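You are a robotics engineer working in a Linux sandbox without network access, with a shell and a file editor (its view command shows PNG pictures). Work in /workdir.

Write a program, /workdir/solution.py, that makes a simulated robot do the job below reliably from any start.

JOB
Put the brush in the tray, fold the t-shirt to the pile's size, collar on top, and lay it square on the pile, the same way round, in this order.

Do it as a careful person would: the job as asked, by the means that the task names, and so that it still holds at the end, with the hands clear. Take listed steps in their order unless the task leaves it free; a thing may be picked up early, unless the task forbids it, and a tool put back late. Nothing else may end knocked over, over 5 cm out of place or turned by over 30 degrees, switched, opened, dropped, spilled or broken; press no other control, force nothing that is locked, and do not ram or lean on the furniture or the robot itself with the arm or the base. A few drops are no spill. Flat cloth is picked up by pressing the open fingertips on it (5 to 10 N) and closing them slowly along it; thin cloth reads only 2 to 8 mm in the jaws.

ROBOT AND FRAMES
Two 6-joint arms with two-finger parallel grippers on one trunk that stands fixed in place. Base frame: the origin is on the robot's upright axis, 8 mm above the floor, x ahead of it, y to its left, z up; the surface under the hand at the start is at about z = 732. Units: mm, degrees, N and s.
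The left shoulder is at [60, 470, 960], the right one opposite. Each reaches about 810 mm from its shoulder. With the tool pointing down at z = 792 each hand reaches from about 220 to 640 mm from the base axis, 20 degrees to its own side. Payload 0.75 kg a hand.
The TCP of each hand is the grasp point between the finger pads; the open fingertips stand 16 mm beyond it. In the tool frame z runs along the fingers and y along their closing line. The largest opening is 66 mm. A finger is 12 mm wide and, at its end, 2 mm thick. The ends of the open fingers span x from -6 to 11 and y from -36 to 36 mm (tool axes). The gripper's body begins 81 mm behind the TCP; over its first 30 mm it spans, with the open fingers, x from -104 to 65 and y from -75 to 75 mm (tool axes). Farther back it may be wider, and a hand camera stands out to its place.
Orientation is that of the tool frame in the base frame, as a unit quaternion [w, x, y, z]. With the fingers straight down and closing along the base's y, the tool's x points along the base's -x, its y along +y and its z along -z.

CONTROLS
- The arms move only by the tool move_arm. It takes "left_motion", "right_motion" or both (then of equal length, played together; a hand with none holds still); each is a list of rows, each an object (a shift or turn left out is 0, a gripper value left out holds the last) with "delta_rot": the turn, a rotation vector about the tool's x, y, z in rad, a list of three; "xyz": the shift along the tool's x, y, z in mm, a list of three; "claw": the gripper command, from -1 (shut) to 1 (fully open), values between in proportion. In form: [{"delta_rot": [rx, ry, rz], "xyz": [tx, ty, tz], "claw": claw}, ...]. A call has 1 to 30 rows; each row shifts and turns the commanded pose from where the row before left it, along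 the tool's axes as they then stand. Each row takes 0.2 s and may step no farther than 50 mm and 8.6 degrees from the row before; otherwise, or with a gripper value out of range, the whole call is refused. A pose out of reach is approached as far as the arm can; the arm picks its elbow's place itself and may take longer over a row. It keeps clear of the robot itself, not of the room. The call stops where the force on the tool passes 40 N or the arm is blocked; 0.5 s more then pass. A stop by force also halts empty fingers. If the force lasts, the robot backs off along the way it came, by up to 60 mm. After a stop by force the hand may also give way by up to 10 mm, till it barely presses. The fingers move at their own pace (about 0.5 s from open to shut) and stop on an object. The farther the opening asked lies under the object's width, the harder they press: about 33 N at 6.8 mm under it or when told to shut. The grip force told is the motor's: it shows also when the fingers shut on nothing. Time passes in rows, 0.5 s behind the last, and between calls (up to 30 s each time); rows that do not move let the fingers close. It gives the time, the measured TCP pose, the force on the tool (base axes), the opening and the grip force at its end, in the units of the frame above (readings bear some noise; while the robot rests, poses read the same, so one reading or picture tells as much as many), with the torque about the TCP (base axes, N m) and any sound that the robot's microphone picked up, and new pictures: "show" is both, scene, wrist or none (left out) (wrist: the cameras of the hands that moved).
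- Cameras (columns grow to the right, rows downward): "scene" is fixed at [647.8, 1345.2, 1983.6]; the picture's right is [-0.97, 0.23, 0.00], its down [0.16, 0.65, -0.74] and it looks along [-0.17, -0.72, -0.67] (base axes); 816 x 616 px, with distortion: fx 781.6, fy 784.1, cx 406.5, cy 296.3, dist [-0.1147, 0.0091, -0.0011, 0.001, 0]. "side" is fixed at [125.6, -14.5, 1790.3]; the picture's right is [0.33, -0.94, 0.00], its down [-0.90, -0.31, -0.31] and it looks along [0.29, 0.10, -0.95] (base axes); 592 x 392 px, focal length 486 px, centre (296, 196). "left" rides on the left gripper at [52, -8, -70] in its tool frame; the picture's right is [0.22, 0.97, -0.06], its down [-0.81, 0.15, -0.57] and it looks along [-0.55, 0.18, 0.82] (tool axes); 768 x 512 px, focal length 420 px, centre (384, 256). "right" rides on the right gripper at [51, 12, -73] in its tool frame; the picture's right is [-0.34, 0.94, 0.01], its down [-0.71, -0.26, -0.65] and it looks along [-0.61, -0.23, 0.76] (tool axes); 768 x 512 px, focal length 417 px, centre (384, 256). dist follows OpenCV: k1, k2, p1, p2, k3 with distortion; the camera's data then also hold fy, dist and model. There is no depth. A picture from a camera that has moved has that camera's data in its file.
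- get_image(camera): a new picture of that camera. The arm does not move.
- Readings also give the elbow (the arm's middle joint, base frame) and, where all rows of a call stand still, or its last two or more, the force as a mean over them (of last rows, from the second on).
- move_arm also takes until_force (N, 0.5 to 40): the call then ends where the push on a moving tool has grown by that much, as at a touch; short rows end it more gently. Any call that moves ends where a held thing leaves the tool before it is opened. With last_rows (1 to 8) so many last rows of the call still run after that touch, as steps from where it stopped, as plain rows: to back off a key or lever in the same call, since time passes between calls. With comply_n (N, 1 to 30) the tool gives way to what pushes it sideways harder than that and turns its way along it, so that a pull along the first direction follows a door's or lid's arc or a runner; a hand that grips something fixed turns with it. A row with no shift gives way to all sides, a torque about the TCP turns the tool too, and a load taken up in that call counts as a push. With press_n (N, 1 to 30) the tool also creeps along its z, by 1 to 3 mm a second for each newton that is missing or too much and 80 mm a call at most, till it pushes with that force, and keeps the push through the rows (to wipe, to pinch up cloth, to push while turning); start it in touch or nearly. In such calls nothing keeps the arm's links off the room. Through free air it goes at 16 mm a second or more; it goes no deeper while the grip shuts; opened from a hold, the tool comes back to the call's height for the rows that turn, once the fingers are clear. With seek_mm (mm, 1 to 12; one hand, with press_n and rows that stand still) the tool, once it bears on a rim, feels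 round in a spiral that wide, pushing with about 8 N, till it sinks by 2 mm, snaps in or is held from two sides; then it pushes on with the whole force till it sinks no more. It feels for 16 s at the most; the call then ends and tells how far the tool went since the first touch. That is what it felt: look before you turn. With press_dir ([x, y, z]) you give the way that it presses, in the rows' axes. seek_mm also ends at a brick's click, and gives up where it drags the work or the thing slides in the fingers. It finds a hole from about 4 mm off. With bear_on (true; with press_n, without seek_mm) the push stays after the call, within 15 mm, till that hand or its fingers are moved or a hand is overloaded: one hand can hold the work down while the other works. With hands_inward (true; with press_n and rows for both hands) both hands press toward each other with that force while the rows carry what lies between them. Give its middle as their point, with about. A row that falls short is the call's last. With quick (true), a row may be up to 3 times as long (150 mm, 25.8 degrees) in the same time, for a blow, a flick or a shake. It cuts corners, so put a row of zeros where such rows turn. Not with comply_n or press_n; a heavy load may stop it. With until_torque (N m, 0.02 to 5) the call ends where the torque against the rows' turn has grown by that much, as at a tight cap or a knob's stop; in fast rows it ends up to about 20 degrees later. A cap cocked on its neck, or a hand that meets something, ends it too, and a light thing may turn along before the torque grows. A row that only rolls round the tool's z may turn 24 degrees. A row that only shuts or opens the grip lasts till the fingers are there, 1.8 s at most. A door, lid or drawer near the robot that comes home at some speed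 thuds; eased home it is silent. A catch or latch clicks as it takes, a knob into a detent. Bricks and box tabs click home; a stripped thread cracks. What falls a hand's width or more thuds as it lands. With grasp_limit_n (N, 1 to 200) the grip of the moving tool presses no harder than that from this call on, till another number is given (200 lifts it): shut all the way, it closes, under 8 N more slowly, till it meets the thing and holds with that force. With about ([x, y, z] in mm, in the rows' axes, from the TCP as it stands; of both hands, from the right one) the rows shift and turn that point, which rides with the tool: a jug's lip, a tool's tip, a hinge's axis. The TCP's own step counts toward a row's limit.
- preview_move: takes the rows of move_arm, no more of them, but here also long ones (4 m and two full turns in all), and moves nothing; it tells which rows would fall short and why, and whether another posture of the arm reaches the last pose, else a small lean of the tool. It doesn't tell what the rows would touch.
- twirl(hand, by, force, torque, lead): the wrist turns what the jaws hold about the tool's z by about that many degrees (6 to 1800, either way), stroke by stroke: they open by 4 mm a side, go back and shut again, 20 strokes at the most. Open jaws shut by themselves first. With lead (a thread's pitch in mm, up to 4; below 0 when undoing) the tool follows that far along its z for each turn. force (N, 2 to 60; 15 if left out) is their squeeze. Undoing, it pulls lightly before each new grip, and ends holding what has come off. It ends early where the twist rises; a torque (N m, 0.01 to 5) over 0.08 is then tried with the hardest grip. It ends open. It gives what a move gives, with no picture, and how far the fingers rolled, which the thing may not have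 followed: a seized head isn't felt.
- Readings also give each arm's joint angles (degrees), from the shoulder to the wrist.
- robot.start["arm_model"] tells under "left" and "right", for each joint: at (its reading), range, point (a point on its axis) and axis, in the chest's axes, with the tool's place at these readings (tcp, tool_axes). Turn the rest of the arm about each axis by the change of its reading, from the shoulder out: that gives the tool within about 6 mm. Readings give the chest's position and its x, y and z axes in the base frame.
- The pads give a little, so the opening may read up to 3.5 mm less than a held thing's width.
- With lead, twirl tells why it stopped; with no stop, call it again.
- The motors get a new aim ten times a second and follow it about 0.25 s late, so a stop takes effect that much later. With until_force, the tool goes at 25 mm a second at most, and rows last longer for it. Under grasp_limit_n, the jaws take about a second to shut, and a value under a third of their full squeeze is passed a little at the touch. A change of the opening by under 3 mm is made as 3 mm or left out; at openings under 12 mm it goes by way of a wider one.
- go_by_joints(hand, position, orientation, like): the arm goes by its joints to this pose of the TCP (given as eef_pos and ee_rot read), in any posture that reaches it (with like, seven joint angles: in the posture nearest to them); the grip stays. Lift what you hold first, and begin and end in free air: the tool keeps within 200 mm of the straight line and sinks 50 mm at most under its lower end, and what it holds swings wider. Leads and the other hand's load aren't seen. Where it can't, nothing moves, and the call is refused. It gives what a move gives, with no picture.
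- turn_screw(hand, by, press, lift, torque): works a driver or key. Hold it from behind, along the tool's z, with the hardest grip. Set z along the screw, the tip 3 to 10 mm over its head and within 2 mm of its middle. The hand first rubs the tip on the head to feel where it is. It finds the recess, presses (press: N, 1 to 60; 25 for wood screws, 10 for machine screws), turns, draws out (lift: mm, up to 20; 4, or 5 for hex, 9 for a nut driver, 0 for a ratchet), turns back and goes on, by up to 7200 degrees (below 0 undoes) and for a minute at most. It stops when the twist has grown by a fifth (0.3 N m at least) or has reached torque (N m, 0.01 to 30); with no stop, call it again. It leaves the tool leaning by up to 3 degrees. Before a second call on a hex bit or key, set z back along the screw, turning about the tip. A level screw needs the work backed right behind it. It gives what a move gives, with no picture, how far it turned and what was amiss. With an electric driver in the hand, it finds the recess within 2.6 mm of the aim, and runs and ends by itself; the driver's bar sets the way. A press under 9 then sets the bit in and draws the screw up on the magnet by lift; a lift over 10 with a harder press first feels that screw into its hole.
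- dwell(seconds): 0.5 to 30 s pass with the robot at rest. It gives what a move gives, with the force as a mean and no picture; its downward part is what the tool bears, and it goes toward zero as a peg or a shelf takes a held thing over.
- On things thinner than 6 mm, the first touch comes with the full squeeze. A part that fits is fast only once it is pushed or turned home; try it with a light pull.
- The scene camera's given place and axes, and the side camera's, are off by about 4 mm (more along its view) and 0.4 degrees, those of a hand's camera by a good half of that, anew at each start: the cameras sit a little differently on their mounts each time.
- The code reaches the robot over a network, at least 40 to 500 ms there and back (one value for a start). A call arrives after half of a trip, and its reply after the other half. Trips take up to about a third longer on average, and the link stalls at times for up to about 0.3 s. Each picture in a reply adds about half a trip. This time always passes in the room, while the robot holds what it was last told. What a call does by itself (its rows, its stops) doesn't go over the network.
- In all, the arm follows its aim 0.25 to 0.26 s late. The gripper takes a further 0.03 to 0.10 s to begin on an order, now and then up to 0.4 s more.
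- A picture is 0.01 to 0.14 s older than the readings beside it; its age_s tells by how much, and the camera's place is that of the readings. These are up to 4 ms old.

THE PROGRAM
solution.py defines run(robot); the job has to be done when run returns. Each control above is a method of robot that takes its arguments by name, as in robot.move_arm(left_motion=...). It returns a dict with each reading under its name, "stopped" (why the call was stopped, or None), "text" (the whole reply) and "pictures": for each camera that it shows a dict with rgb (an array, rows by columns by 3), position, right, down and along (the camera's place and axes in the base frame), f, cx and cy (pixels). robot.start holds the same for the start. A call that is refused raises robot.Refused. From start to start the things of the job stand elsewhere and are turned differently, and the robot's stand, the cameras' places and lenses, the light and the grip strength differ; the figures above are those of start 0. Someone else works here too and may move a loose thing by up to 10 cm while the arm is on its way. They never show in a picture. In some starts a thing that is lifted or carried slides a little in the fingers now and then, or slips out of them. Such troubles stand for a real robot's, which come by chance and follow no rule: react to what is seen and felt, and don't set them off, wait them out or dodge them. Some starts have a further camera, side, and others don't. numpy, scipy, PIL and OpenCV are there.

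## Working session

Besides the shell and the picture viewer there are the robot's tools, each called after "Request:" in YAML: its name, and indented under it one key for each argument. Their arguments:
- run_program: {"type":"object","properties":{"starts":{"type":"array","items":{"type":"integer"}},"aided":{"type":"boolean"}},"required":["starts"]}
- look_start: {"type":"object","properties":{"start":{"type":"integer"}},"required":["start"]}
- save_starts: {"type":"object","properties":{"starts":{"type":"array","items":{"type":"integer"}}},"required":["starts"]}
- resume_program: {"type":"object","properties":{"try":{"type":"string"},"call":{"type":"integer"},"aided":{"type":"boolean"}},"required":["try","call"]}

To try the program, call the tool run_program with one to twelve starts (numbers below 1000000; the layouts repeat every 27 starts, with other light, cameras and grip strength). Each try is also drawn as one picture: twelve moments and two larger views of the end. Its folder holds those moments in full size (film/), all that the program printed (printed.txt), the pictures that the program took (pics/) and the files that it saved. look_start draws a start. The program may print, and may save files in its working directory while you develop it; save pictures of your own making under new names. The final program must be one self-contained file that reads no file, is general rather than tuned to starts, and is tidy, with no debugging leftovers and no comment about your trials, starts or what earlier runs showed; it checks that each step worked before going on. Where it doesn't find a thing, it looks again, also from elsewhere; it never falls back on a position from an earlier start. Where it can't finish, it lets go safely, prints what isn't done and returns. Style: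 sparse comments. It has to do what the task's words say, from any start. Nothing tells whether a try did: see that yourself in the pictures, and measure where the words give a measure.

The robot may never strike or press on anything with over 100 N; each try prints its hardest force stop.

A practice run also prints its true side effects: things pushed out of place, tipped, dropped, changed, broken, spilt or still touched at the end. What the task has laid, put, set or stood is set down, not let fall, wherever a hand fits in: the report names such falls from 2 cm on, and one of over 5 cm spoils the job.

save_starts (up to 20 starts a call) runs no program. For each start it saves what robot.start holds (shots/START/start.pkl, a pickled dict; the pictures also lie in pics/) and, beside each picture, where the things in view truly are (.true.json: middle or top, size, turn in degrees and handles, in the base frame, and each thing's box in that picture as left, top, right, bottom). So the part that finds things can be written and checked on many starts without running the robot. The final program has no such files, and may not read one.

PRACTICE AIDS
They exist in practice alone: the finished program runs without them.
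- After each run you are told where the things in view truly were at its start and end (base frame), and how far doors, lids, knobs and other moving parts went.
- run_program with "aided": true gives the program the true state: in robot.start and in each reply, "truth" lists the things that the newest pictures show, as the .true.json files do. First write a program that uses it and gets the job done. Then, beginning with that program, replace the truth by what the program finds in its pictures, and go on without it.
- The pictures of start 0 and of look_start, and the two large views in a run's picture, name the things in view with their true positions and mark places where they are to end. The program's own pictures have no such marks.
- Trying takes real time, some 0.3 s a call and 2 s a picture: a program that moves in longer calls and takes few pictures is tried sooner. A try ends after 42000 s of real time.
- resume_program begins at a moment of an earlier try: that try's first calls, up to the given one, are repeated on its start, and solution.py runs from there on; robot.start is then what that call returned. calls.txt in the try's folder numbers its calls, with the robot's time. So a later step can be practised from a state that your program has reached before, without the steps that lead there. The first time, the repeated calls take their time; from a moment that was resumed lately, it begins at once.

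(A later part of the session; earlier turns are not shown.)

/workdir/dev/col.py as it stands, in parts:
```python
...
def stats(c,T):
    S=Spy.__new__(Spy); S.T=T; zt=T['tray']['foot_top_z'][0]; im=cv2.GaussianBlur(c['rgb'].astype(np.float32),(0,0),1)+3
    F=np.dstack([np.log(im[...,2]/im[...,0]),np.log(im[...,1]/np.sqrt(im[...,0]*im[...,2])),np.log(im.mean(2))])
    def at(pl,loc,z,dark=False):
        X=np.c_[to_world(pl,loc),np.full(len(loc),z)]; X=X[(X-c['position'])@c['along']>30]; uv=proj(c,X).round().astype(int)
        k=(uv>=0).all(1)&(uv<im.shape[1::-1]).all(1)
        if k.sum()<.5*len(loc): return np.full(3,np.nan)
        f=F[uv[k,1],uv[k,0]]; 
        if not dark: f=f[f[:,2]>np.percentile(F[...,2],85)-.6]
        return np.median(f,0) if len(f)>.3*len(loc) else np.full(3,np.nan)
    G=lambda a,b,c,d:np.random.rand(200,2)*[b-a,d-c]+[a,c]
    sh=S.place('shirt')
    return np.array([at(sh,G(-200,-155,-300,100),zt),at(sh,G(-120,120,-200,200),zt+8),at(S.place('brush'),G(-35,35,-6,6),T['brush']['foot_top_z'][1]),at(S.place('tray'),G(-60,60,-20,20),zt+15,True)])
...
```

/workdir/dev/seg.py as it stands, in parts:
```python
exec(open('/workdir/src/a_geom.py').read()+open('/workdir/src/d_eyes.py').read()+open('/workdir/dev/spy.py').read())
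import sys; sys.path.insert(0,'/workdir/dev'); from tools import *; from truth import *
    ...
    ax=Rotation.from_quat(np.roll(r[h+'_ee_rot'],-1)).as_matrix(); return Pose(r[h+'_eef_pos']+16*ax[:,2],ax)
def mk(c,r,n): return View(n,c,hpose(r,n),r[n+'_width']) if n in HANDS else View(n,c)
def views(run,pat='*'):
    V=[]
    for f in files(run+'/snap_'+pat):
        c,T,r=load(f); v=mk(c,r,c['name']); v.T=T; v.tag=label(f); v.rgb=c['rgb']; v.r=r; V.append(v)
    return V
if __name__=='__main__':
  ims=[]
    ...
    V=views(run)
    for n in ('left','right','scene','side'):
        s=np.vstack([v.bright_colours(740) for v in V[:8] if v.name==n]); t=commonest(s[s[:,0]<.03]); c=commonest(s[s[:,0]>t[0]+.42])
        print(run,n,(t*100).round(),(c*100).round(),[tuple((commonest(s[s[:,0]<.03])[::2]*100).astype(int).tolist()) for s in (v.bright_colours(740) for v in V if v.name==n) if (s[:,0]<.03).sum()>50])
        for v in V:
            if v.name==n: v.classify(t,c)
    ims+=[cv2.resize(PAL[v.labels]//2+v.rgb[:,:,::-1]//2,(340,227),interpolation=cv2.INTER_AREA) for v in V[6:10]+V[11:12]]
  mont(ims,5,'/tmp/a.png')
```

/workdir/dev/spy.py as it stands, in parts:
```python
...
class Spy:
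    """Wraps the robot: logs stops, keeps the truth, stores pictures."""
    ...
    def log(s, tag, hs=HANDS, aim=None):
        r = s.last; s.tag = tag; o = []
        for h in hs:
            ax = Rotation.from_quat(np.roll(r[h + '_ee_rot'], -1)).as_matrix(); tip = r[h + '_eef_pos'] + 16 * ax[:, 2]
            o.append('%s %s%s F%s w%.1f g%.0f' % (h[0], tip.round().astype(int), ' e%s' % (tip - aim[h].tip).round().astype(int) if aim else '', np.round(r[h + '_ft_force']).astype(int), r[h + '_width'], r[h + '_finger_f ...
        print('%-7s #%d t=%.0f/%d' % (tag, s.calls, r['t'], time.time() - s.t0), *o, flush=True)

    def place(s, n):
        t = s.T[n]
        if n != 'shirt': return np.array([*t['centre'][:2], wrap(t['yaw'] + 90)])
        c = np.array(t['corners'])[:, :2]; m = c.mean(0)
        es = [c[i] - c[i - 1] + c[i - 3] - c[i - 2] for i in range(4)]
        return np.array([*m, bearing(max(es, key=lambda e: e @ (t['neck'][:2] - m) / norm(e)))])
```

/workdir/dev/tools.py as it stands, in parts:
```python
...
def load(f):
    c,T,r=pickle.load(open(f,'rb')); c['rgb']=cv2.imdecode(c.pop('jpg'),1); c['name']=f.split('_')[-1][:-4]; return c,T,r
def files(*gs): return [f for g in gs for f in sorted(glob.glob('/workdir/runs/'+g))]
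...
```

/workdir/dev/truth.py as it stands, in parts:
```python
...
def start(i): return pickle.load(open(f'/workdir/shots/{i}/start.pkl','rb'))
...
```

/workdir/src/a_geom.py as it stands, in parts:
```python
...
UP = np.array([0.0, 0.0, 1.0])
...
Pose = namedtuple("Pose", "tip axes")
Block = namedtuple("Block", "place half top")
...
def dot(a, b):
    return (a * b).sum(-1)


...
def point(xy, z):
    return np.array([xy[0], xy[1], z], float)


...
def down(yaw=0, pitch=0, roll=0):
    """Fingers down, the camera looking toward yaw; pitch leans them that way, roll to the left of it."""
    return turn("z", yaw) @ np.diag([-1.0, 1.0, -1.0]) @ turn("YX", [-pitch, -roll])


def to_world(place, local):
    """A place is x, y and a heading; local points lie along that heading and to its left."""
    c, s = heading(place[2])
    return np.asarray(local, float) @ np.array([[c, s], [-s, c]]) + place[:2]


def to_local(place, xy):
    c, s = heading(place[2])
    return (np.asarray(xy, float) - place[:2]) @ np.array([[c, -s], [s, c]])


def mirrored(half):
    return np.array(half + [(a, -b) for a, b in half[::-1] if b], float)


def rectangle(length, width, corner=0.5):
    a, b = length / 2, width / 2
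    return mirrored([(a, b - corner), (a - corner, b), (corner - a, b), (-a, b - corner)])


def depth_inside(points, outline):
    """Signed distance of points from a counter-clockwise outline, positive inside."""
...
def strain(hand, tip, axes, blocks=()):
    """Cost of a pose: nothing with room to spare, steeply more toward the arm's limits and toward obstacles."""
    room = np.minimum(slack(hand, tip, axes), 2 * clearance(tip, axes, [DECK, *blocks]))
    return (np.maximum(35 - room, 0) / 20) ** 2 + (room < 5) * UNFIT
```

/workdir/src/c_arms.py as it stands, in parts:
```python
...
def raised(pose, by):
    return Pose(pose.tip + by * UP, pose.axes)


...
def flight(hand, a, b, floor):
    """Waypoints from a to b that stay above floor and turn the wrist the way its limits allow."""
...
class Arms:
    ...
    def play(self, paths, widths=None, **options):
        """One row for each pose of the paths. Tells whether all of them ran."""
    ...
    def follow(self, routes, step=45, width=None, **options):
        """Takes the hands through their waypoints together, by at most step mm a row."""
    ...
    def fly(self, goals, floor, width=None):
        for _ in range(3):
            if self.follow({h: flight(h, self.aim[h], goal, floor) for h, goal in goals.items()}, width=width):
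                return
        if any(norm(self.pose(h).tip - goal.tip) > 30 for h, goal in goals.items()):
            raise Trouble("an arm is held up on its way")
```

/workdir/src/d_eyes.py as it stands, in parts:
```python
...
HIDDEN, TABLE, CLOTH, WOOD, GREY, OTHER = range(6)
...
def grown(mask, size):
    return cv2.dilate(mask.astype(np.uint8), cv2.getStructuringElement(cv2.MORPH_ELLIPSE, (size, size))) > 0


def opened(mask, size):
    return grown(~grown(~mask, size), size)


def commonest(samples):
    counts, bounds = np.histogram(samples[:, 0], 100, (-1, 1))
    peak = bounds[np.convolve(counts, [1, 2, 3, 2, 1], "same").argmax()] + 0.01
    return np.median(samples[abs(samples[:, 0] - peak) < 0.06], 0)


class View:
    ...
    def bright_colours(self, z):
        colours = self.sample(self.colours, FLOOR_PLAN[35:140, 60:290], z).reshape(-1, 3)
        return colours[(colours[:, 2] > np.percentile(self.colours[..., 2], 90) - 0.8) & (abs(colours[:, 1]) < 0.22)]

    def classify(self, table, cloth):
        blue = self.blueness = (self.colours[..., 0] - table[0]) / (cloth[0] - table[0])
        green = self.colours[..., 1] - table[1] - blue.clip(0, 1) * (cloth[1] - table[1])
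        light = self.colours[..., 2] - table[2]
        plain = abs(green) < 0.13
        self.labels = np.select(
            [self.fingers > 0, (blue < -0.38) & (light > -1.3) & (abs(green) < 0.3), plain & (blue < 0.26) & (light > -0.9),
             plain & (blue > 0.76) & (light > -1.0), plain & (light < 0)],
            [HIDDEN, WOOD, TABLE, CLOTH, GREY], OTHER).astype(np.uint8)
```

View /tmp/a.png

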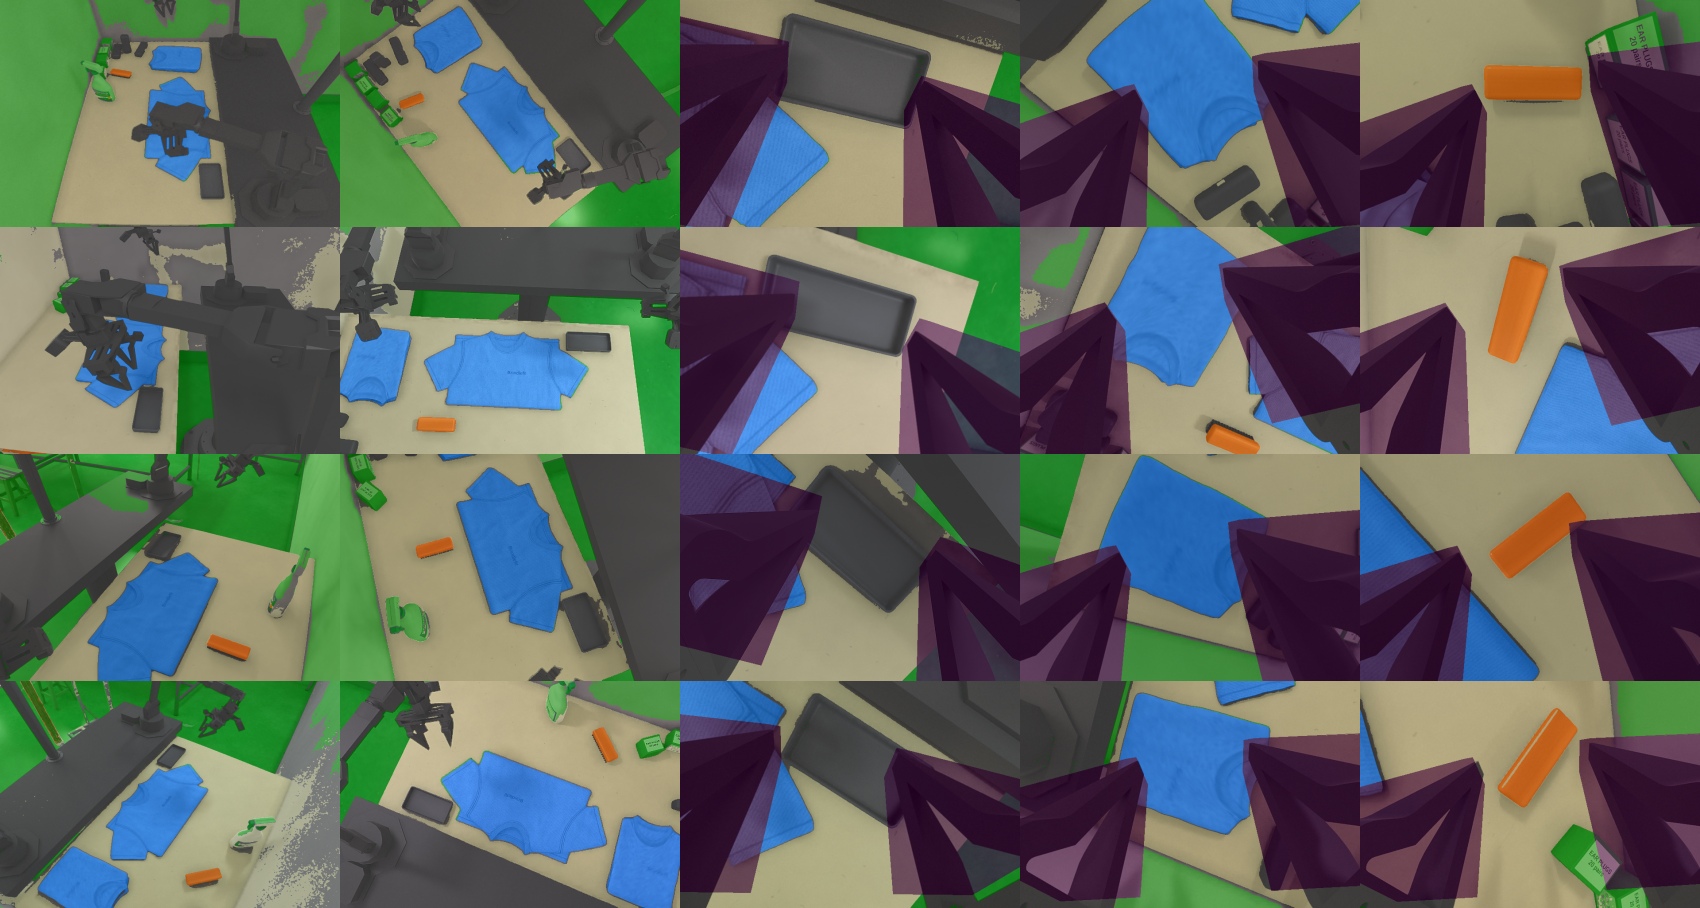

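```bash
cd /workdir && python3 - <<'EOF'
s=open('src/d_eyes.py').read()
s=s[:s.index("        self.labels = np.select(")]+'''        self.labels = np.select(
            [(blue < -0.38) & (light > -1.0) & (abs(green) < 0.3), plain & (blue < 0.26) & (light > -0.8),
             plain & (blue > 0.76) & (light > -0.9), self.fingers > 0, plain & (light < 0)],
            [WOOD, TABLE, CLOTH, HIDDEN, GREY], OTHER).astype(np.uint8)

    def edge_rays(self, shape):
        """Lines of sight along the borders between a shape's colour and what it may lie on."""
        inner, outer = (cv2.distanceTransform((~opened(mask, 3)).astype(np.uint8), cv2.DIST_L2, 3)
                        for mask in (self.labels == shape.label, np.isin(self.labels, shape.ground)))
        inside = inner < outer
        edge = grown(inside, 3) & grown(~inside, 3) & (inner + outer < 6) & grown(opened(inside, 9), 5)
        pixels = np.argwhere(edge)[::7 if self.on_hand else 3, ::-1]
        return self.rays(pixels) if len(pixels) else np.zeros((0, 3))

    def corrected(self, fix):
        """The turn and the camera's position under a correction (degrees, mm)."""
        swing = Rotation.from_rotvec(fix[..., :3], degrees=True).as_matrix()
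        return swing, self.pivot + swing @ (self.position - self.pivot) + fix[..., 3:]

    def correct(self, fix):
        swing, self.position = self.corrected(fix)
        self.axes, self.pivot = swing @ self.axes, self.pivot + fix[3:]

    def hits(self, rays, z, fix):
        swing, origin = self.corrected(fix)
        rays, origin = rays @ np.swapaxes(swing, -1, -2), origin[..., None, :]
        return origin[..., :2] + rays[..., :2] * (z - origin[..., 2:]) / np.minimum(rays[..., 2:], -0.05)


# Outlines are nominal (mm, the collar toward +x); their true sizes are fitted. Heights are those of foot and rim.
Shape = namedtuple("Shape", "name label ground outline heights size_doubt")
SHIRT = Shape("t-shirt", CLOTH, [TABLE], mirrored([(146, 0), (151, 50), (162, 69), (139, 112), (139, 214), (94, 214),
                                                  (20, 324), (-95, 251), (-82, 215), (-141, 215)]), (1, 6), 0.015)
PILE = Shape("pile", CLOTH, [TABLE], mirrored([(131, 0), (136, 48), (146, 62), (131, 78), (120, 112), (-141, 108)]),
             (22, 38), 0.025)
BRUSH = Shape("brush", WOOD, [TABLE, CLOTH, GREY], rectangle(125, 42, 3), (21, 33), 0.05)
TRAY = Shape("tray", GREY, [TABLE, CLOTH], rectangle(171, 85, 5), (2, 23), 0.05)
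'''
open('src/d_eyes.py','w').write(s)
s=open('dev/seg.py').read()
s=s.replace("    return V\n","""    for n in ('left','right','scene','side'):
        W=[v for v in V if v.name==n]
        if not W: continue
        s=np.vstack([v.bright_colours(740) for v in W[:2]]); t=commonest(s[s[:,0]<.03]); c=commonest(s[s[:,0]>t[0]+.42])
        for v in W: v.classify(t,c)
    return V
""",1)
open('dev/seg.py','w').write(s)
EOF
cat > dev/camerr.py <<'EOF'
exec(open('/workdir/dev/seg.py').read().split("if __name__")[0])
GR=np.array([(*r,0,0,0) for r in itertools.product(np.arange(-8,8.1,1.),np.arange(-8,8.1,1.),(-4,-2,0,2,4))])
D=[]
for run in files('013*','014*'):
    V=views(run.split('/')[-1]); S=Spy.__new__(Spy); S.T=V[-1].T; zt=S.T['tray']['foot_top_z'][0]
    sz=lambda n:S.T[n]['size']
    things=[(SHIRT,S.place('shirt')),(PILE,to_world(S.place('pile'),(0,6)).tolist()+[S.place('pile')[2]] if 'pile' in S.T else [0,0,0]),(BRUSH._replace(outline=rectangle(sz('brush')[1],sz('brush')[0],3),heights=(21,sz('brush')[2]-3)),S.place('brush')),(TRAY._replace(outline=rectangle(*sz('tray')[:2],5),heights=(2,sz('tray')[2])),S.place('tray')+[0,0,90])]
    for v in V[:14]:
        if v.name=='scene' or v.name=='side' and 'start' in v.tag: continue
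        def res(sh,pl,r,fix,hs=None): return np.max([depth_inside(to_local(np.array(pl),v.hits(r,zt+z,fix)).reshape(-1,2),sh.outline) for z in hs or sh.heights],0)
        R=[v.edge_rays(sh) for sh,pl in things]; R=[r[abs(res(*t,r,np.zeros(6)))<60] for r,t in zip(R,things)]
        fix=np.zeros(6)
        if v.on_hand:
            sc=sum(np.exp(-(res(*t,r[::6],GR,t[0].heights[1:])/7)**2).reshape(len(GR),-1).sum(1) for r,t in zip(R,things) if len(r)); fix=GR[np.argmax(sc)]
        for lim in (14,7,4):
            K=[r[abs(res(*t,r,fix))<lim] for r,t in zip(R,things)]
            o=least_squares(lambda f:np.concatenate([res(*t,r,f)/3 for r,t in zip(K,things)]+[f/v.doubt/3]),fix,loss='soft_l1'); fix=o.x
        sd=np.sqrt(np.diag(np.linalg.inv(o.jac.T@o.jac)))
        D.append((v.tag,v.name,fix,o.jac.T@o.jac,v.r))
        if sd[3:].max()<3.2 or 'wide' in v.tag and v.on_hand: print(v.tag.ljust(19),[len(k) for k in K],'rot',fix[:3],'tip',fix[3:].round(),'sd',sd[[0,3,5]],'rms %.1f'%(3*o.fun[:-6].std()))
pickle.dump(D,open('/tmp/camerr.pkl','wb'))
EOF
python3 dev/camerr.py
```

```text
0 001_start_right   [125, 116, 53, 0] rot [-1.4 -2.3 -2. ] tip [  3.   3. -19.] sd [0.2 0.9 1.2] rms 1.8
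0 004_wide_left     [162, 0, 0, 160] rot [ 1.6  2.8 -1.4] tip [ 7. -8. -4.] sd [0.6 3.3 0.9] rms 1.2
0 005_wide_right    [55, 155, 0, 0] rot [-2.5  2.5 -1.7] tip [13.  8. -9.] sd [0.4 6.8 1.2] rms 1.7
0 008_near_left     [126, 0, 0, 224] rot [ 3.3  0.3 -1.1] tip [ -2. -11.  -1.] sd [0.8 0.8 0.8] rms 1.3
0 010_mid_left      [260, 0, 0, 94] rot [ 0.4  3.2 -1.4] tip [14.  5. -8.] sd [0.2 3.1 0.6] rms 1.5
9 002_start_left    [146, 0, 0, 106] rot [ 2.2  3.  -1.1] tip [11.  1. -7.] sd [0.5 2.5 1.8] rms 1.4
9 004_wide_left     [56, 0, 0, 139] rot [ 0.6 -2.8 -1.5] tip [-21.   1.  11.] sd [0.8 6.6 3.8] rms 0.9
9 005_wide_right    [137, 129, 38, 0] rot [-5.4 -3.3  1.5] tip [-23.  21. -16.] sd [0.3 2.1 0.9] rms 1.6
9 010_mid_left      [233, 0, 11, 46] rot [ 0.2  0.  -2.3] tip [  1.   5. -13.] sd [0.3 2.7 1.1] rms 1.5
16 001_start_right  [157, 32, 74, 0] rot [ 0.9  0.7 -3.2] tip [ -6.  -3. -12.] sd [0.1 1.  1.4] rms 1.7
16 002_start_left   [123, 0, 0, 63] rot [ 3.2 -1.2 -1.5] tip [18. -7.  6.] sd [0.3 2.9 1.3] rms 1.6
16 004_wide_left    [126, 0, 0, 108] rot [ 4.9  1.9 -2.7] tip [14.  1. -8.] sd [0.8 4.2 1.9] rms 1.4
16 005_wide_right   [42, 140, 55, 0] rot [ 3.3  1.1 -3.5] tip [ 7.  3. -9.] sd [0.3 2.  1.9] rms 1.9
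16 010_mid_left     [200, 0, 0, 54] rot [ 3.2 -0.8 -1.4] tip [ 14.   2. -10.] sd [0.2 2.9 0.5] rms 1.4
16 011_mid_right    [82, 0, 130, 0] rot [ 3.3  0.2 -3.4] tip [-3. -4. -1.] sd [1.  2.1 1.6] rms 0.4
16 012_h110_left    [129, 0, 7, 0] rot [ 2.3 -2.5 -0.3] tip [ 12. -16.  -2.] sd [0.3 1.4 2.2] rms 1.3
16 013_h110_right   [209, 0, 126, 0] rot [ 2.   0.7 -3.5] tip [-5. -4. -2.] sd [0.6 0.6 1.9] rms 1.1
24 001_start_right  [123, 60, 75, 0] rot [0.5 2.3 1.1] tip [-1.  7. -7.] sd [0.2 1.6 1.6] rms 1.9
24 002_start_left   [200, 0, 0, 108] rot [ 0.8 -1.4  0.1] tip [13.  9.  4.] sd [0.4 1.1 1.4] rms 1.6
24 004_wide_left    [28, 0, 0, 120] rot [ 4.8 -8.1  0. ] tip [-32.   2.   1.] sd [1.5 9.3 4.7] rms 1.0
24 005_wide_right   [149, 231, 60, 0] rot [3.6 1.1 2. ] tip [-1.  9. -5.] sd [0.2 1.3 0.9] rms 1.8
24 008_near_left    [135, 0, 0, 207] rot [ 9.4 -4.5 -1.8] tip [ -6. -14.   1.] sd [1.  1.7 0.9] rms 1.2
24 009_near_right   [117, 181, 56, 0] rot [3.9 1.4 1. ] tip [ 1. 12. -6.] sd [0.2 2.2 0.8] rms 1.6
24 010_mid_left     [231, 0, 52, 0] rot [ 2.9 -2.7 -0.7] tip [-11.   3. -20.] sd [0.2 2.3 1.2] rms 1.2
28 001_start_right  [127, 59, 59, 0] rot [-3.2 -2.4 -0.1] tip [ -3.   3. -24.] sd [0.1 0.8 1.5] rms 1.6
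28 004_wide_left    [157, 0, 0, 119] rot [-1.6  4.7  1.5] tip [ 28.  -4. -13.] sd [0.6 3.7 1.6] rms 1.3
28 005_wide_right   [0, 126, 65, 0] rot [-2.6 -1.5 -1.2] tip [-18.  24.  -5.] sd [1.2 4.9 2.6] rms 1.9
28 013_h110_right   [221, 0, 90, 0] rot [-1.2 -0.  -0.6] tip [-3. -2. -0.] sd [0.3 1.  2.4] rms 1.2
35 001_start_right  [186, 37, 32, 0] rot [-0.   5.5  0.1] tip [24.  3.  5.] sd [0.2 2.5 1. ] rms 1.8
35 004_wide_left    [115, 0, 0, 45] rot [-2.   6.7 -0.5] tip [ 45. -11.   0.] sd [1.7 8.5 6.1] rms 1.7
35 005_wide_right   [145, 168, 53, 0] rot [-0.5 -3.   0.7] tip [-12.  14. -13.] sd [0.1 2.1 1.5] rms 1.7
35 010_mid_left     [239, 0, 32, 1] rot [-3.4 -1.2 -1.6] tip [-3.  8. -5.] sd [0.3 2.3 1.1] rms 1.3
4 001_start_right   [147, 68, 36, 0] rot [-0.9 -2.1  4.5] tip [  4.   9. -19.] sd [0.1 1.5 1.7] rms 2.0
4 004_wide_left     [125, 0, 0, 75] rot [-0.3  8.1  1.1] tip [ 57.   3. -11.] sd [1.1 7.4 1.9] rms 1.0
4 005_wide_right    [0, 164, 0, 0] rot [-2.8 -1.8  3.9] tip [ 6. 12. -9.] sd [1.2 5.2 1.1] rms 1.4
4 008_near_left     [129, 0, 0, 190] rot [ 3.2 -2.3  0.1] tip [ 1. -6. -5.] sd [1.1 1.4 0.9] rms 1.2
7 004_wide_left     [35, 0, 0, 95] rot [ 0.6 -7.5 -1.9] tip [-46.   3.   6.] sd [1.1 6.8 4.2] rms 1.2
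7 005_wide_right    [121, 179, 5, 0] rot [ 5.8 -3.7  1.7] tip [10. 15.  1.] sd [0.5 4.7 1.3] rms 1.6
7 013_h110_right    [176, 0, 0, 58] rot [ 6.9 13.9 -1.9] tip [ -0.  -6. -10.] sd [1.2 2.3 2.2] rms 1.0
```

```bash
cd /workdir && cat > dev/e10.py <<'EOF'
def run(robot):
    S = Spy(robot); A = Arms(S); zt = S.T['tray']['foot_top_z'][0]; table = Block(np.zeros(3), (2e3, 2e3), zt); h = 'right'
    b = S.place('brush'); top = S.T['brush']['foot_top_z'][1]
    opts = [(y, p, r) for y in (0, 180) for p in range(-30, 46, 5) for r in range(-35, 36, 5)]
    R = np.array([down(b[2] + y, p, r) for y, p, r in opts]); tips = point(b, top - 10) + 10 * R[:, :, 2]
    c = strain(h, tips, R, [table]) + np.array([(p / 25) ** 2 + (r / 15) ** 2 for y, p, r in opts]); i = c.argmin(); g = Pose(tips[i], R[i]); print(opts[i], c[i])
    A.fly({'left': Pose(np.array([350, 470, 1000.]), down()), h: Pose(g.tip - 70 * g.axes[:, 2], g.axes)}, zt + 120)
    A.follow({h: [g]}, step=20); S.log('at', [h], {h: g})
    A.play({h: [g]}, [0]); S.log('shut', [h]); A.follow({h: [raised(g, 60)]})
    A.fly({h: Pose(np.array([420, -250, zt + 150.]), down())}, zt + 120)
    rng = np.random.default_rng(1); D = []
    while len(D) < 70:
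        p = Pose(np.array([rng.uniform(300, 540), rng.uniform(-380, 120), zt + rng.choice([95, 95, 200, 300, 420])]), down(rng.uniform(-130, 180), rng.uniform(-25, 40), rng.uniform(-40, 40)))
        if strain(h, p.tip, p.axes) > .5 or p.tip[1] - 200 * p.axes[1, 2] < -420: continue
        if max(strain(h, q.tip - 30 * UP, q.axes) for q in flight(h, A.aim[h], p, zt + 110)) > 100: continue
        A.fly({h: p}, zt + 110); S.dwell(seconds=.5); r = robot.get_image(camera=h)
        D.append(({k: v for k, v in S.last.items() if k.startswith('right')}, [t for t in r['truth'] if t['name'] == 'brush'], p))
    pickle.dump(([(a, b, tuple(p)) for a, b, p in D], robot.start['arm_model']), open('cal.pkl', 'wb')); S.log('end', [h])
EOF
cat src/a_geom.py src/b_plan.py src/c_arms.py dev/spy.py dev/e10.py > solution.py
```

```text
(no output)
```

Request:
run_program:
  starts: [0,7,16]
  aided: true

```text
start 0: the program ran to its end; ended at 365 s after 217 calls; force stops 0; side effects: clothes brush is still touched; picture: runs/015_start0/film.png
truly, at the start (base frame, mm): brush middle [715.0, -241.0, 752.0], turned -118.0 degrees; tray top [277.0, 380.0, 736.0], turned -86.0 degrees; blue work t-shirt middle [431.0, 59.0, 737.0], its own corners (two of the hem, then the upper outer ends) [[301.0, -164.0, 734.0], [274.0, 263.0, 735.0], [377.0, 375.0, 735.0], [417.0, -262.0, 735.0]], the middle of its top edge [283.0, 49.0, 741.0], 59% lying open; tray middle [277.0, 380.0, 743.0], turned -86.0 degrees; folded blue work t-shirt middle [423.0, -415.0, 764.0], turned -88.0 degrees; folded blue work t-shirt middle [435.0, -427.0, 743.0], turned -91.0 degrees
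truly, at the end (base frame, mm): brush middle [490.0, -298.0, 1010.0], turned -48.0 degrees; tray top [277.0, 380.0, 736.0], turned -86.0 degrees; blue work t-shirt middle [431.0, 59.0, 737.0], its own corners (two of the hem, then the upper outer ends) [[301.0, -164.0, 734.0], [274.0, 263.0, 735.0], [377.0, 375.0, 735.0], [417.0, -262.0, 735.0]], the middle of its top edge [283.0, 49.0, 741.0], 59% lying open; tray middle [277.0, 380.0, 743.0], turned -86.0 degrees; folded blue work t-shirt middle [433.0, -438.0, 743.0], turned -91.0 degrees; folded blue work t-shirt middle [425.0, -473.0, 764.0], turned -83.0 degrees; glasses case middle [687.0, -477.0, 751.0], turned -80.0 degrees
(0, 35, 20) 4.259940825417213
at      #2 t=4/2 r [ 715 -235  750] e[-6  6 -4] F[-16  -7   4] w65.9 g0
shut    #3 t=6/3 r [ 718 -234  751] F[3 2 2] w45.4 g33
end     #147 t=365/334 r [ 477 -304 1025] F[8 4 0] w44.6 g30

start 7: the program ran to its end; ended at 381 s after 217 calls; force stops 0; side effects: clothes brush is still touched; picture: runs/015_start7/film.png
truly, at the start (base frame, mm): brush middle [705.0, -316.0, 751.0], turned 10.0 degrees; tray top [330.0, 232.0, 736.0], turned -94.0 degrees; blue work t-shirt middle [438.0, -108.0, 736.0], its own corners (two of the hem, then the upper outer ends) [[279.0, -310.0, 734.0], [312.0, 117.0, 734.0], [429.0, 213.0, 735.0], [379.0, -423.0, 735.0]], the middle of its top edge [290.0, -96.0, 740.0], 59% lying open; folded blue work t-shirt middle [386.0, -569.0, 764.0], turned -99.0 degrees; folded blue work t-shirt middle [396.0, -585.0, 742.0], turned -101.0 degrees; tray middle [330.0, 232.0, 744.0], turned -94.0 degrees; glasses case middle [605.0, -690.0, 750.0], turned -82.0 degrees
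truly, at the end (base frame, mm): brush middle [488.0, -299.0, 1034.0], turned -46.0 degrees; tray top [330.0, 232.0, 736.0], turned -94.0 degrees; blue work t-shirt middle [438.0, -108.0, 736.0], its own corners (two of the hem, then the upper outer ends) [[279.0, -310.0, 734.0], [312.0, 117.0, 734.0], [429.0, 213.0, 735.0], [379.0, -423.0, 735.0]], the middle of its top edge [290.0, -96.0, 740.0], 59% lying open; tray middle [330.0, 232.0, 744.0], turned -94.0 degrees; folded blue work t-shirt middle [386.0, -569.0, 764.0], turned -99.0 degrees; folded blue work t-shirt middle [396.0, -585.0, 742.0], turned -101.0 degrees; spray bottle middle [803.0, -128.0, 867.0], turned 175.0 degrees
(0, 5, -25) 3.361604769622746
at      #2 t=5/2 r [ 706 -326  744] e[ -3 -12  -7] F[-18  -4   6] w65.9 g0
shut    #3 t=7/4 r [ 708 -325  745] F[-2  0  2] w43.3 g29
end     #147 t=380/409 r [ 481 -306 1023] F[8 4 1] w42.9 g28

start 16: the program ran to its end; ended at 361 s after 217 calls; force stops 0; side effects: clothes brush is still touched; picture: runs/015_start16/film.png
truly, at the start (base frame, mm): brush middle [652.0, -115.0, 757.0], turned -12.0 degrees; tray top [239.0, 362.0, 743.0], turned -88.0 degrees; blue work t-shirt middle [383.0, 36.0, 743.0], its own corners (two of the hem, then the upper outer ends) [[246.0, -182.0, 740.0], [233.0, 246.0, 741.0], [339.0, 354.0, 742.0], [358.0, -284.0, 742.0]], the middle of its top edge [235.0, 32.0, 747.0], 59% lying open; tray middle [239.0, 362.0, 750.0], turned -88.0 degrees; folded blue work t-shirt middle [375.0, -456.0, 770.0], turned -80.0 degrees; folded blue work t-shirt middle [391.0, -457.0, 749.0], turned -82.0 degrees
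truly, at the end (base frame, mm): brush middle [479.0, -307.0, 1033.0], turned -50.0 degrees; tray top [239.0, 362.0, 743.0], turned -88.0 degrees; blue work t-shirt middle [383.0, 36.0, 743.0], its own corners (two of the hem, then the upper outer ends) [[246.0, -182.0, 740.0], [233.0, 246.0, 741.0], [339.0, 354.0, 742.0], [358.0, -284.0, 742.0]], the middle of its top edge [235.0, 32.0, 747.0], 59% lying open; tray middle [239.0, 362.0, 750.0], turned -88.0 degrees; folded blue work t-shirt middle [375.0, -456.0, 770.0], turned -80.0 degrees; folded blue work t-shirt middle [391.0, -457.0, 749.0], turned -82.0 degrees; glasses case middle [602.0, -532.0, 812.0], turned 91.0 degrees; glasses case middle [701.0, -534.0, 756.0], turned -91.0 degrees; ear plug carton middle [820.0, -289.0, 767.0], turned -89.0 degrees
(0, 30, -20) 3.828011025014138
at      #2 t=5/2 r [ 656 -113  756] e[-1 -2 -1] F[-16  -8   4] w66.0 g0
shut    #3 t=6/3 r [ 656 -113  756] F[-15  -8   3] w43.6 g33
end     #147 t=360/314 r [ 480 -305 1033] F[9 4 1] w43.0 g31
```

```bash
cd /workdir && cat > dev/cal.py <<'EOF'
exec(open('/workdir/src/a_geom.py').read()); import pickle
np.set_printoptions(linewidth=200,suppress=True,precision=1)
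J=[0,1,3,4,5,6]
def fk(M,q):
    n=len(q); R=np.tile(np.eye(3),(n,1,1)); t=np.zeros((n,3)); pts=[];axs=[]
    for k,j in enumerate(J):
        a=np.array(M['axis'][j]); p=np.array(M['point'][j]); pts.append(R@p+t); axs.append(R@a)
        Q=Rotation.from_rotvec(np.outer(q[:,k]-M['at'][j],a),degrees=True).as_matrix(); t=t+np.einsum('nij,nj->ni',R,p-Q@p); R=R@Q
    return R@np.array(M['tcp'])+t,R@np.array(M['tool_axes']).T,np.stack(pts,1),np.stack(axs,1)
def data(s):
    D,M=pickle.load(open('/workdir/runs/015_start%d/cal.pkl'%s,'rb')); M=M['right']; D=[d for d in D if d[1]]
    q=np.array([d[0]['right_joint angles'] for d in D])[:,J]; P=np.array([d[0]['right_eef_pos'] for d in D]); R=Rotation.from_quat([np.roll(d[0]['right_ee_rot'],-1) for d in D]).as_matrix()
    B=np.array([d[1][0]['centre'] for d in D]); p,R2,pts,axs=fk(M,q); pts=pts+[0,0,960.1]
    com=[(pts[:,1]+pts[:,2])/2,(pts[:,2]+pts[:,4])/2,P-110*R[:,:,2]]; m=[.8,.8,.9]
    tau=np.stack([sum(m[b]*9.81e-3*dot(np.cross(com[b]-pts[:,k],-UP),axs[:,k]) for b in range(3) if k<=(1,2,5)[b]) for k in range(6)],1)
    return q,P,R,B,pts,axs,tau,np.array([d[2][0] for d in D])
if __name__=='__main__':
 for s in (0,7,16):
    q,P,R,B,pts,axs,tau,aim=data(s); Jq=np.radians(np.cross(axs,B[:,None]-pts)).transpose(0,2,1); E=(B-P).ravel(); I=np.tile(np.eye(3),(len(q),1,1))
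    print('start',s,len(q),'cmd err',(P+16*R[:,:,2]-aim).mean(0),(P+16*R[:,:,2]-aim).std(0))
    for nm,F in (('tool',[R]),('+base',[R,I]),('+off',[R,Jq[...,:5]]),('+off+base',[R,Jq[...,:5],I]),('+off+sag',[R,Jq[...,:5],(Jq*tau[:,None])[...,1:5]]),('+off+sag+gain',[R,Jq[...,:5],(Jq*tau[:,None])[...,1:5],(Jq*(q-q.mean(0))[:,None]/100)[...,:5]]),('+off+sag+base',[R,Jq[...,:5],(Jq*tau[:,None])[...,1:5],I]),('+off+sag+base+play',[R,Jq[...,:5],(Jq*tau[:,None])[...,1:5],I,(Jq*np.tanh(tau*10)[:,None])[...,3:5]])):
        F=np.concatenate(F,2).reshape(len(E),-1); x=np.linalg.lstsq(F,E,rcond=None)[0]; print('  ',nm,(E-F@x).reshape(-1,3).std(0),x.round(2).tolist())
EOF
python3 dev/cal.py
```

```text
start 0 70 cmd err [-1.3  1.2 -0.8] [2.5 3.5 5. ]
   tool [2.9 2.9 8. ] [-4.79, 0.61, 22.91]
   +base [2.9 2.9 8. ] [-4.88, 0.13, 22.15, 0.04, 1.69, -0.74]
   +off [2.7 2.3 7.9] [-4.43, -0.21, 23.47, 0.58, -0.1, 0.08, -1.16, -0.47]
   +off+base [2.7 2.3 7.9] [-4.48, -0.17, 23.06, 0.38, -0.02, -0.22, -1.17, -0.36, -1.92, 0.59, -1.3]
   +off+sag [2.7 2.3 7.8] [-4.39, -0.27, 23.79, 0.57, 0.21, 0.86, -1.14, 0.08, -0.01, -0.37, 0.99, 0.6]
   +off+sag+gain [2.7 2.4 7.7] [-4.55, -0.25, 20.26, 0.52, 2.74, -1.03, -1.15, 0.19, -0.28, 0.11, 2.2, -0.11, 0.16, 2.81, 1.36, 3.13, 1.99]
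   +off+sag+base [2.7 2.3 7.8] [-4.46, -0.26, 17.96, 0.37, 0.72, 0.37, -1.15, 0.6, -0.03, -0.41, -1.4, -1.38, -1.88, 0.72, -6.95]
   +off+sag+base+play [2.7 2.3 7.8] [-4.48, -0.25, 17.88, 0.36, 0.77, 0.31, -1.15, 0.62, -0.04, -0.4, -1.51, -0.9, -2.03, 0.7, -7.01, 0.02, -0.15]
start 7 70 cmd err [-0.1 -4.2 -9.1] [2.6 3.9 6.7]
   tool [6.4 7.  7.4] [-19.57, -1.85, 9.6]
   +base [6.2 7.  7.5] [-19.79, -0.99, 9.53, -0.96, -3.32, -0.28]
   +off [2.  0.9 1.2] [-21.7, 2.01, 12.8, -2.73, -0.71, 0.19, 7.17, 0.66]
   +off+base [0.6 0.8 0.7] [-21.66, 1.98, 14.14, -2.1, -0.61, -0.15, 7.48, 0.32, 1.3, -6.88, 0.39]
   +off+sag [2.1 0.7 1. ] [-21.69, 1.92, 13.63, -2.72, -1.14, 0.62, 7.19, 0.59, 0.04, -0.11, 0.19, 0.76]
   +off+sag+gain [1.2 1.2 1. ] [-21.64, 2.16, 14.11, -2.82, 0.6, 1.06, 7.51, 0.77, -0.22, -0.24, -1.63, 0.54, 0.94, 1.65, -1.19, -1.68, -1.16]
   +off+sag+base [0.5 0.6 0.7] [-21.64, 1.95, 15.02, -2.14, -0.31, -0.08, 7.52, 0.29, -0.02, -0.05, -0.08, 0.9, 0.77, -6.98, 2.19]
   +off+sag+base+play [0.5 0.6 0.7] [-21.66, 1.97, 14.99, -2.15, -0.29, -0.12, 7.52, 0.3, -0.02, -0.04, 0.03, 1.32, 0.67, -6.99, 2.16, -0.03, -0.13]
start 16 70 cmd err [-0.9  1.6 -0.3] [2.6 2.6 4.8]
   tool [2.6 3.1 3.1] [-0.98, -0.8, 14.3]
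   +base [2.5 3.1 3.1] [-0.89, -0.08, 14.77, 0.09, -2.68, 0.37]
   +off [0.9 0.7 0.5] [-1.65, 0.49, 15.35, -1.3, -0.35, 0.27, 2.9, 0.23]
   +off+base [0.4 0.5 0.4] [-1.62, 0.49, 15.68, -0.91, -0.5, 0.47, 3.0, 0.1, 2.55, -2.61, 0.03]
   +off+sag [0.9 0.7 0.5] [-1.65, 0.46, 14.93, -1.3, -0.06, 0.24, 2.9, 0.31, -0.03, -0.01, -0.31, 0.2]
   +off+sag+gain [0.7 0.7 0.5] [-1.6, 0.5, 15.75, -1.31, 0.21, 0.44, 2.96, 0.38, -0.08, -0.07, -1.27, 0.16, 0.09, 0.32, -0.48, -1.47, -0.73]
   +off+sag+base [0.4 0.5 0.4] [-1.61, 0.48, 16.48, -0.92, -0.42, 0.46, 3.01, 0.04, -0.01, 0.0, 0.23, 0.45, 2.35, -2.66, 1.22]
   +off+sag+base+play [0.4 0.5 0.4] [-1.61, 0.48, 16.51, -0.92, -0.43, 0.47, 3.01, 0.03, -0.01, 0.0, 0.15, 0.34, 2.38, -2.66, 1.25, 0.03, 0.04]
```

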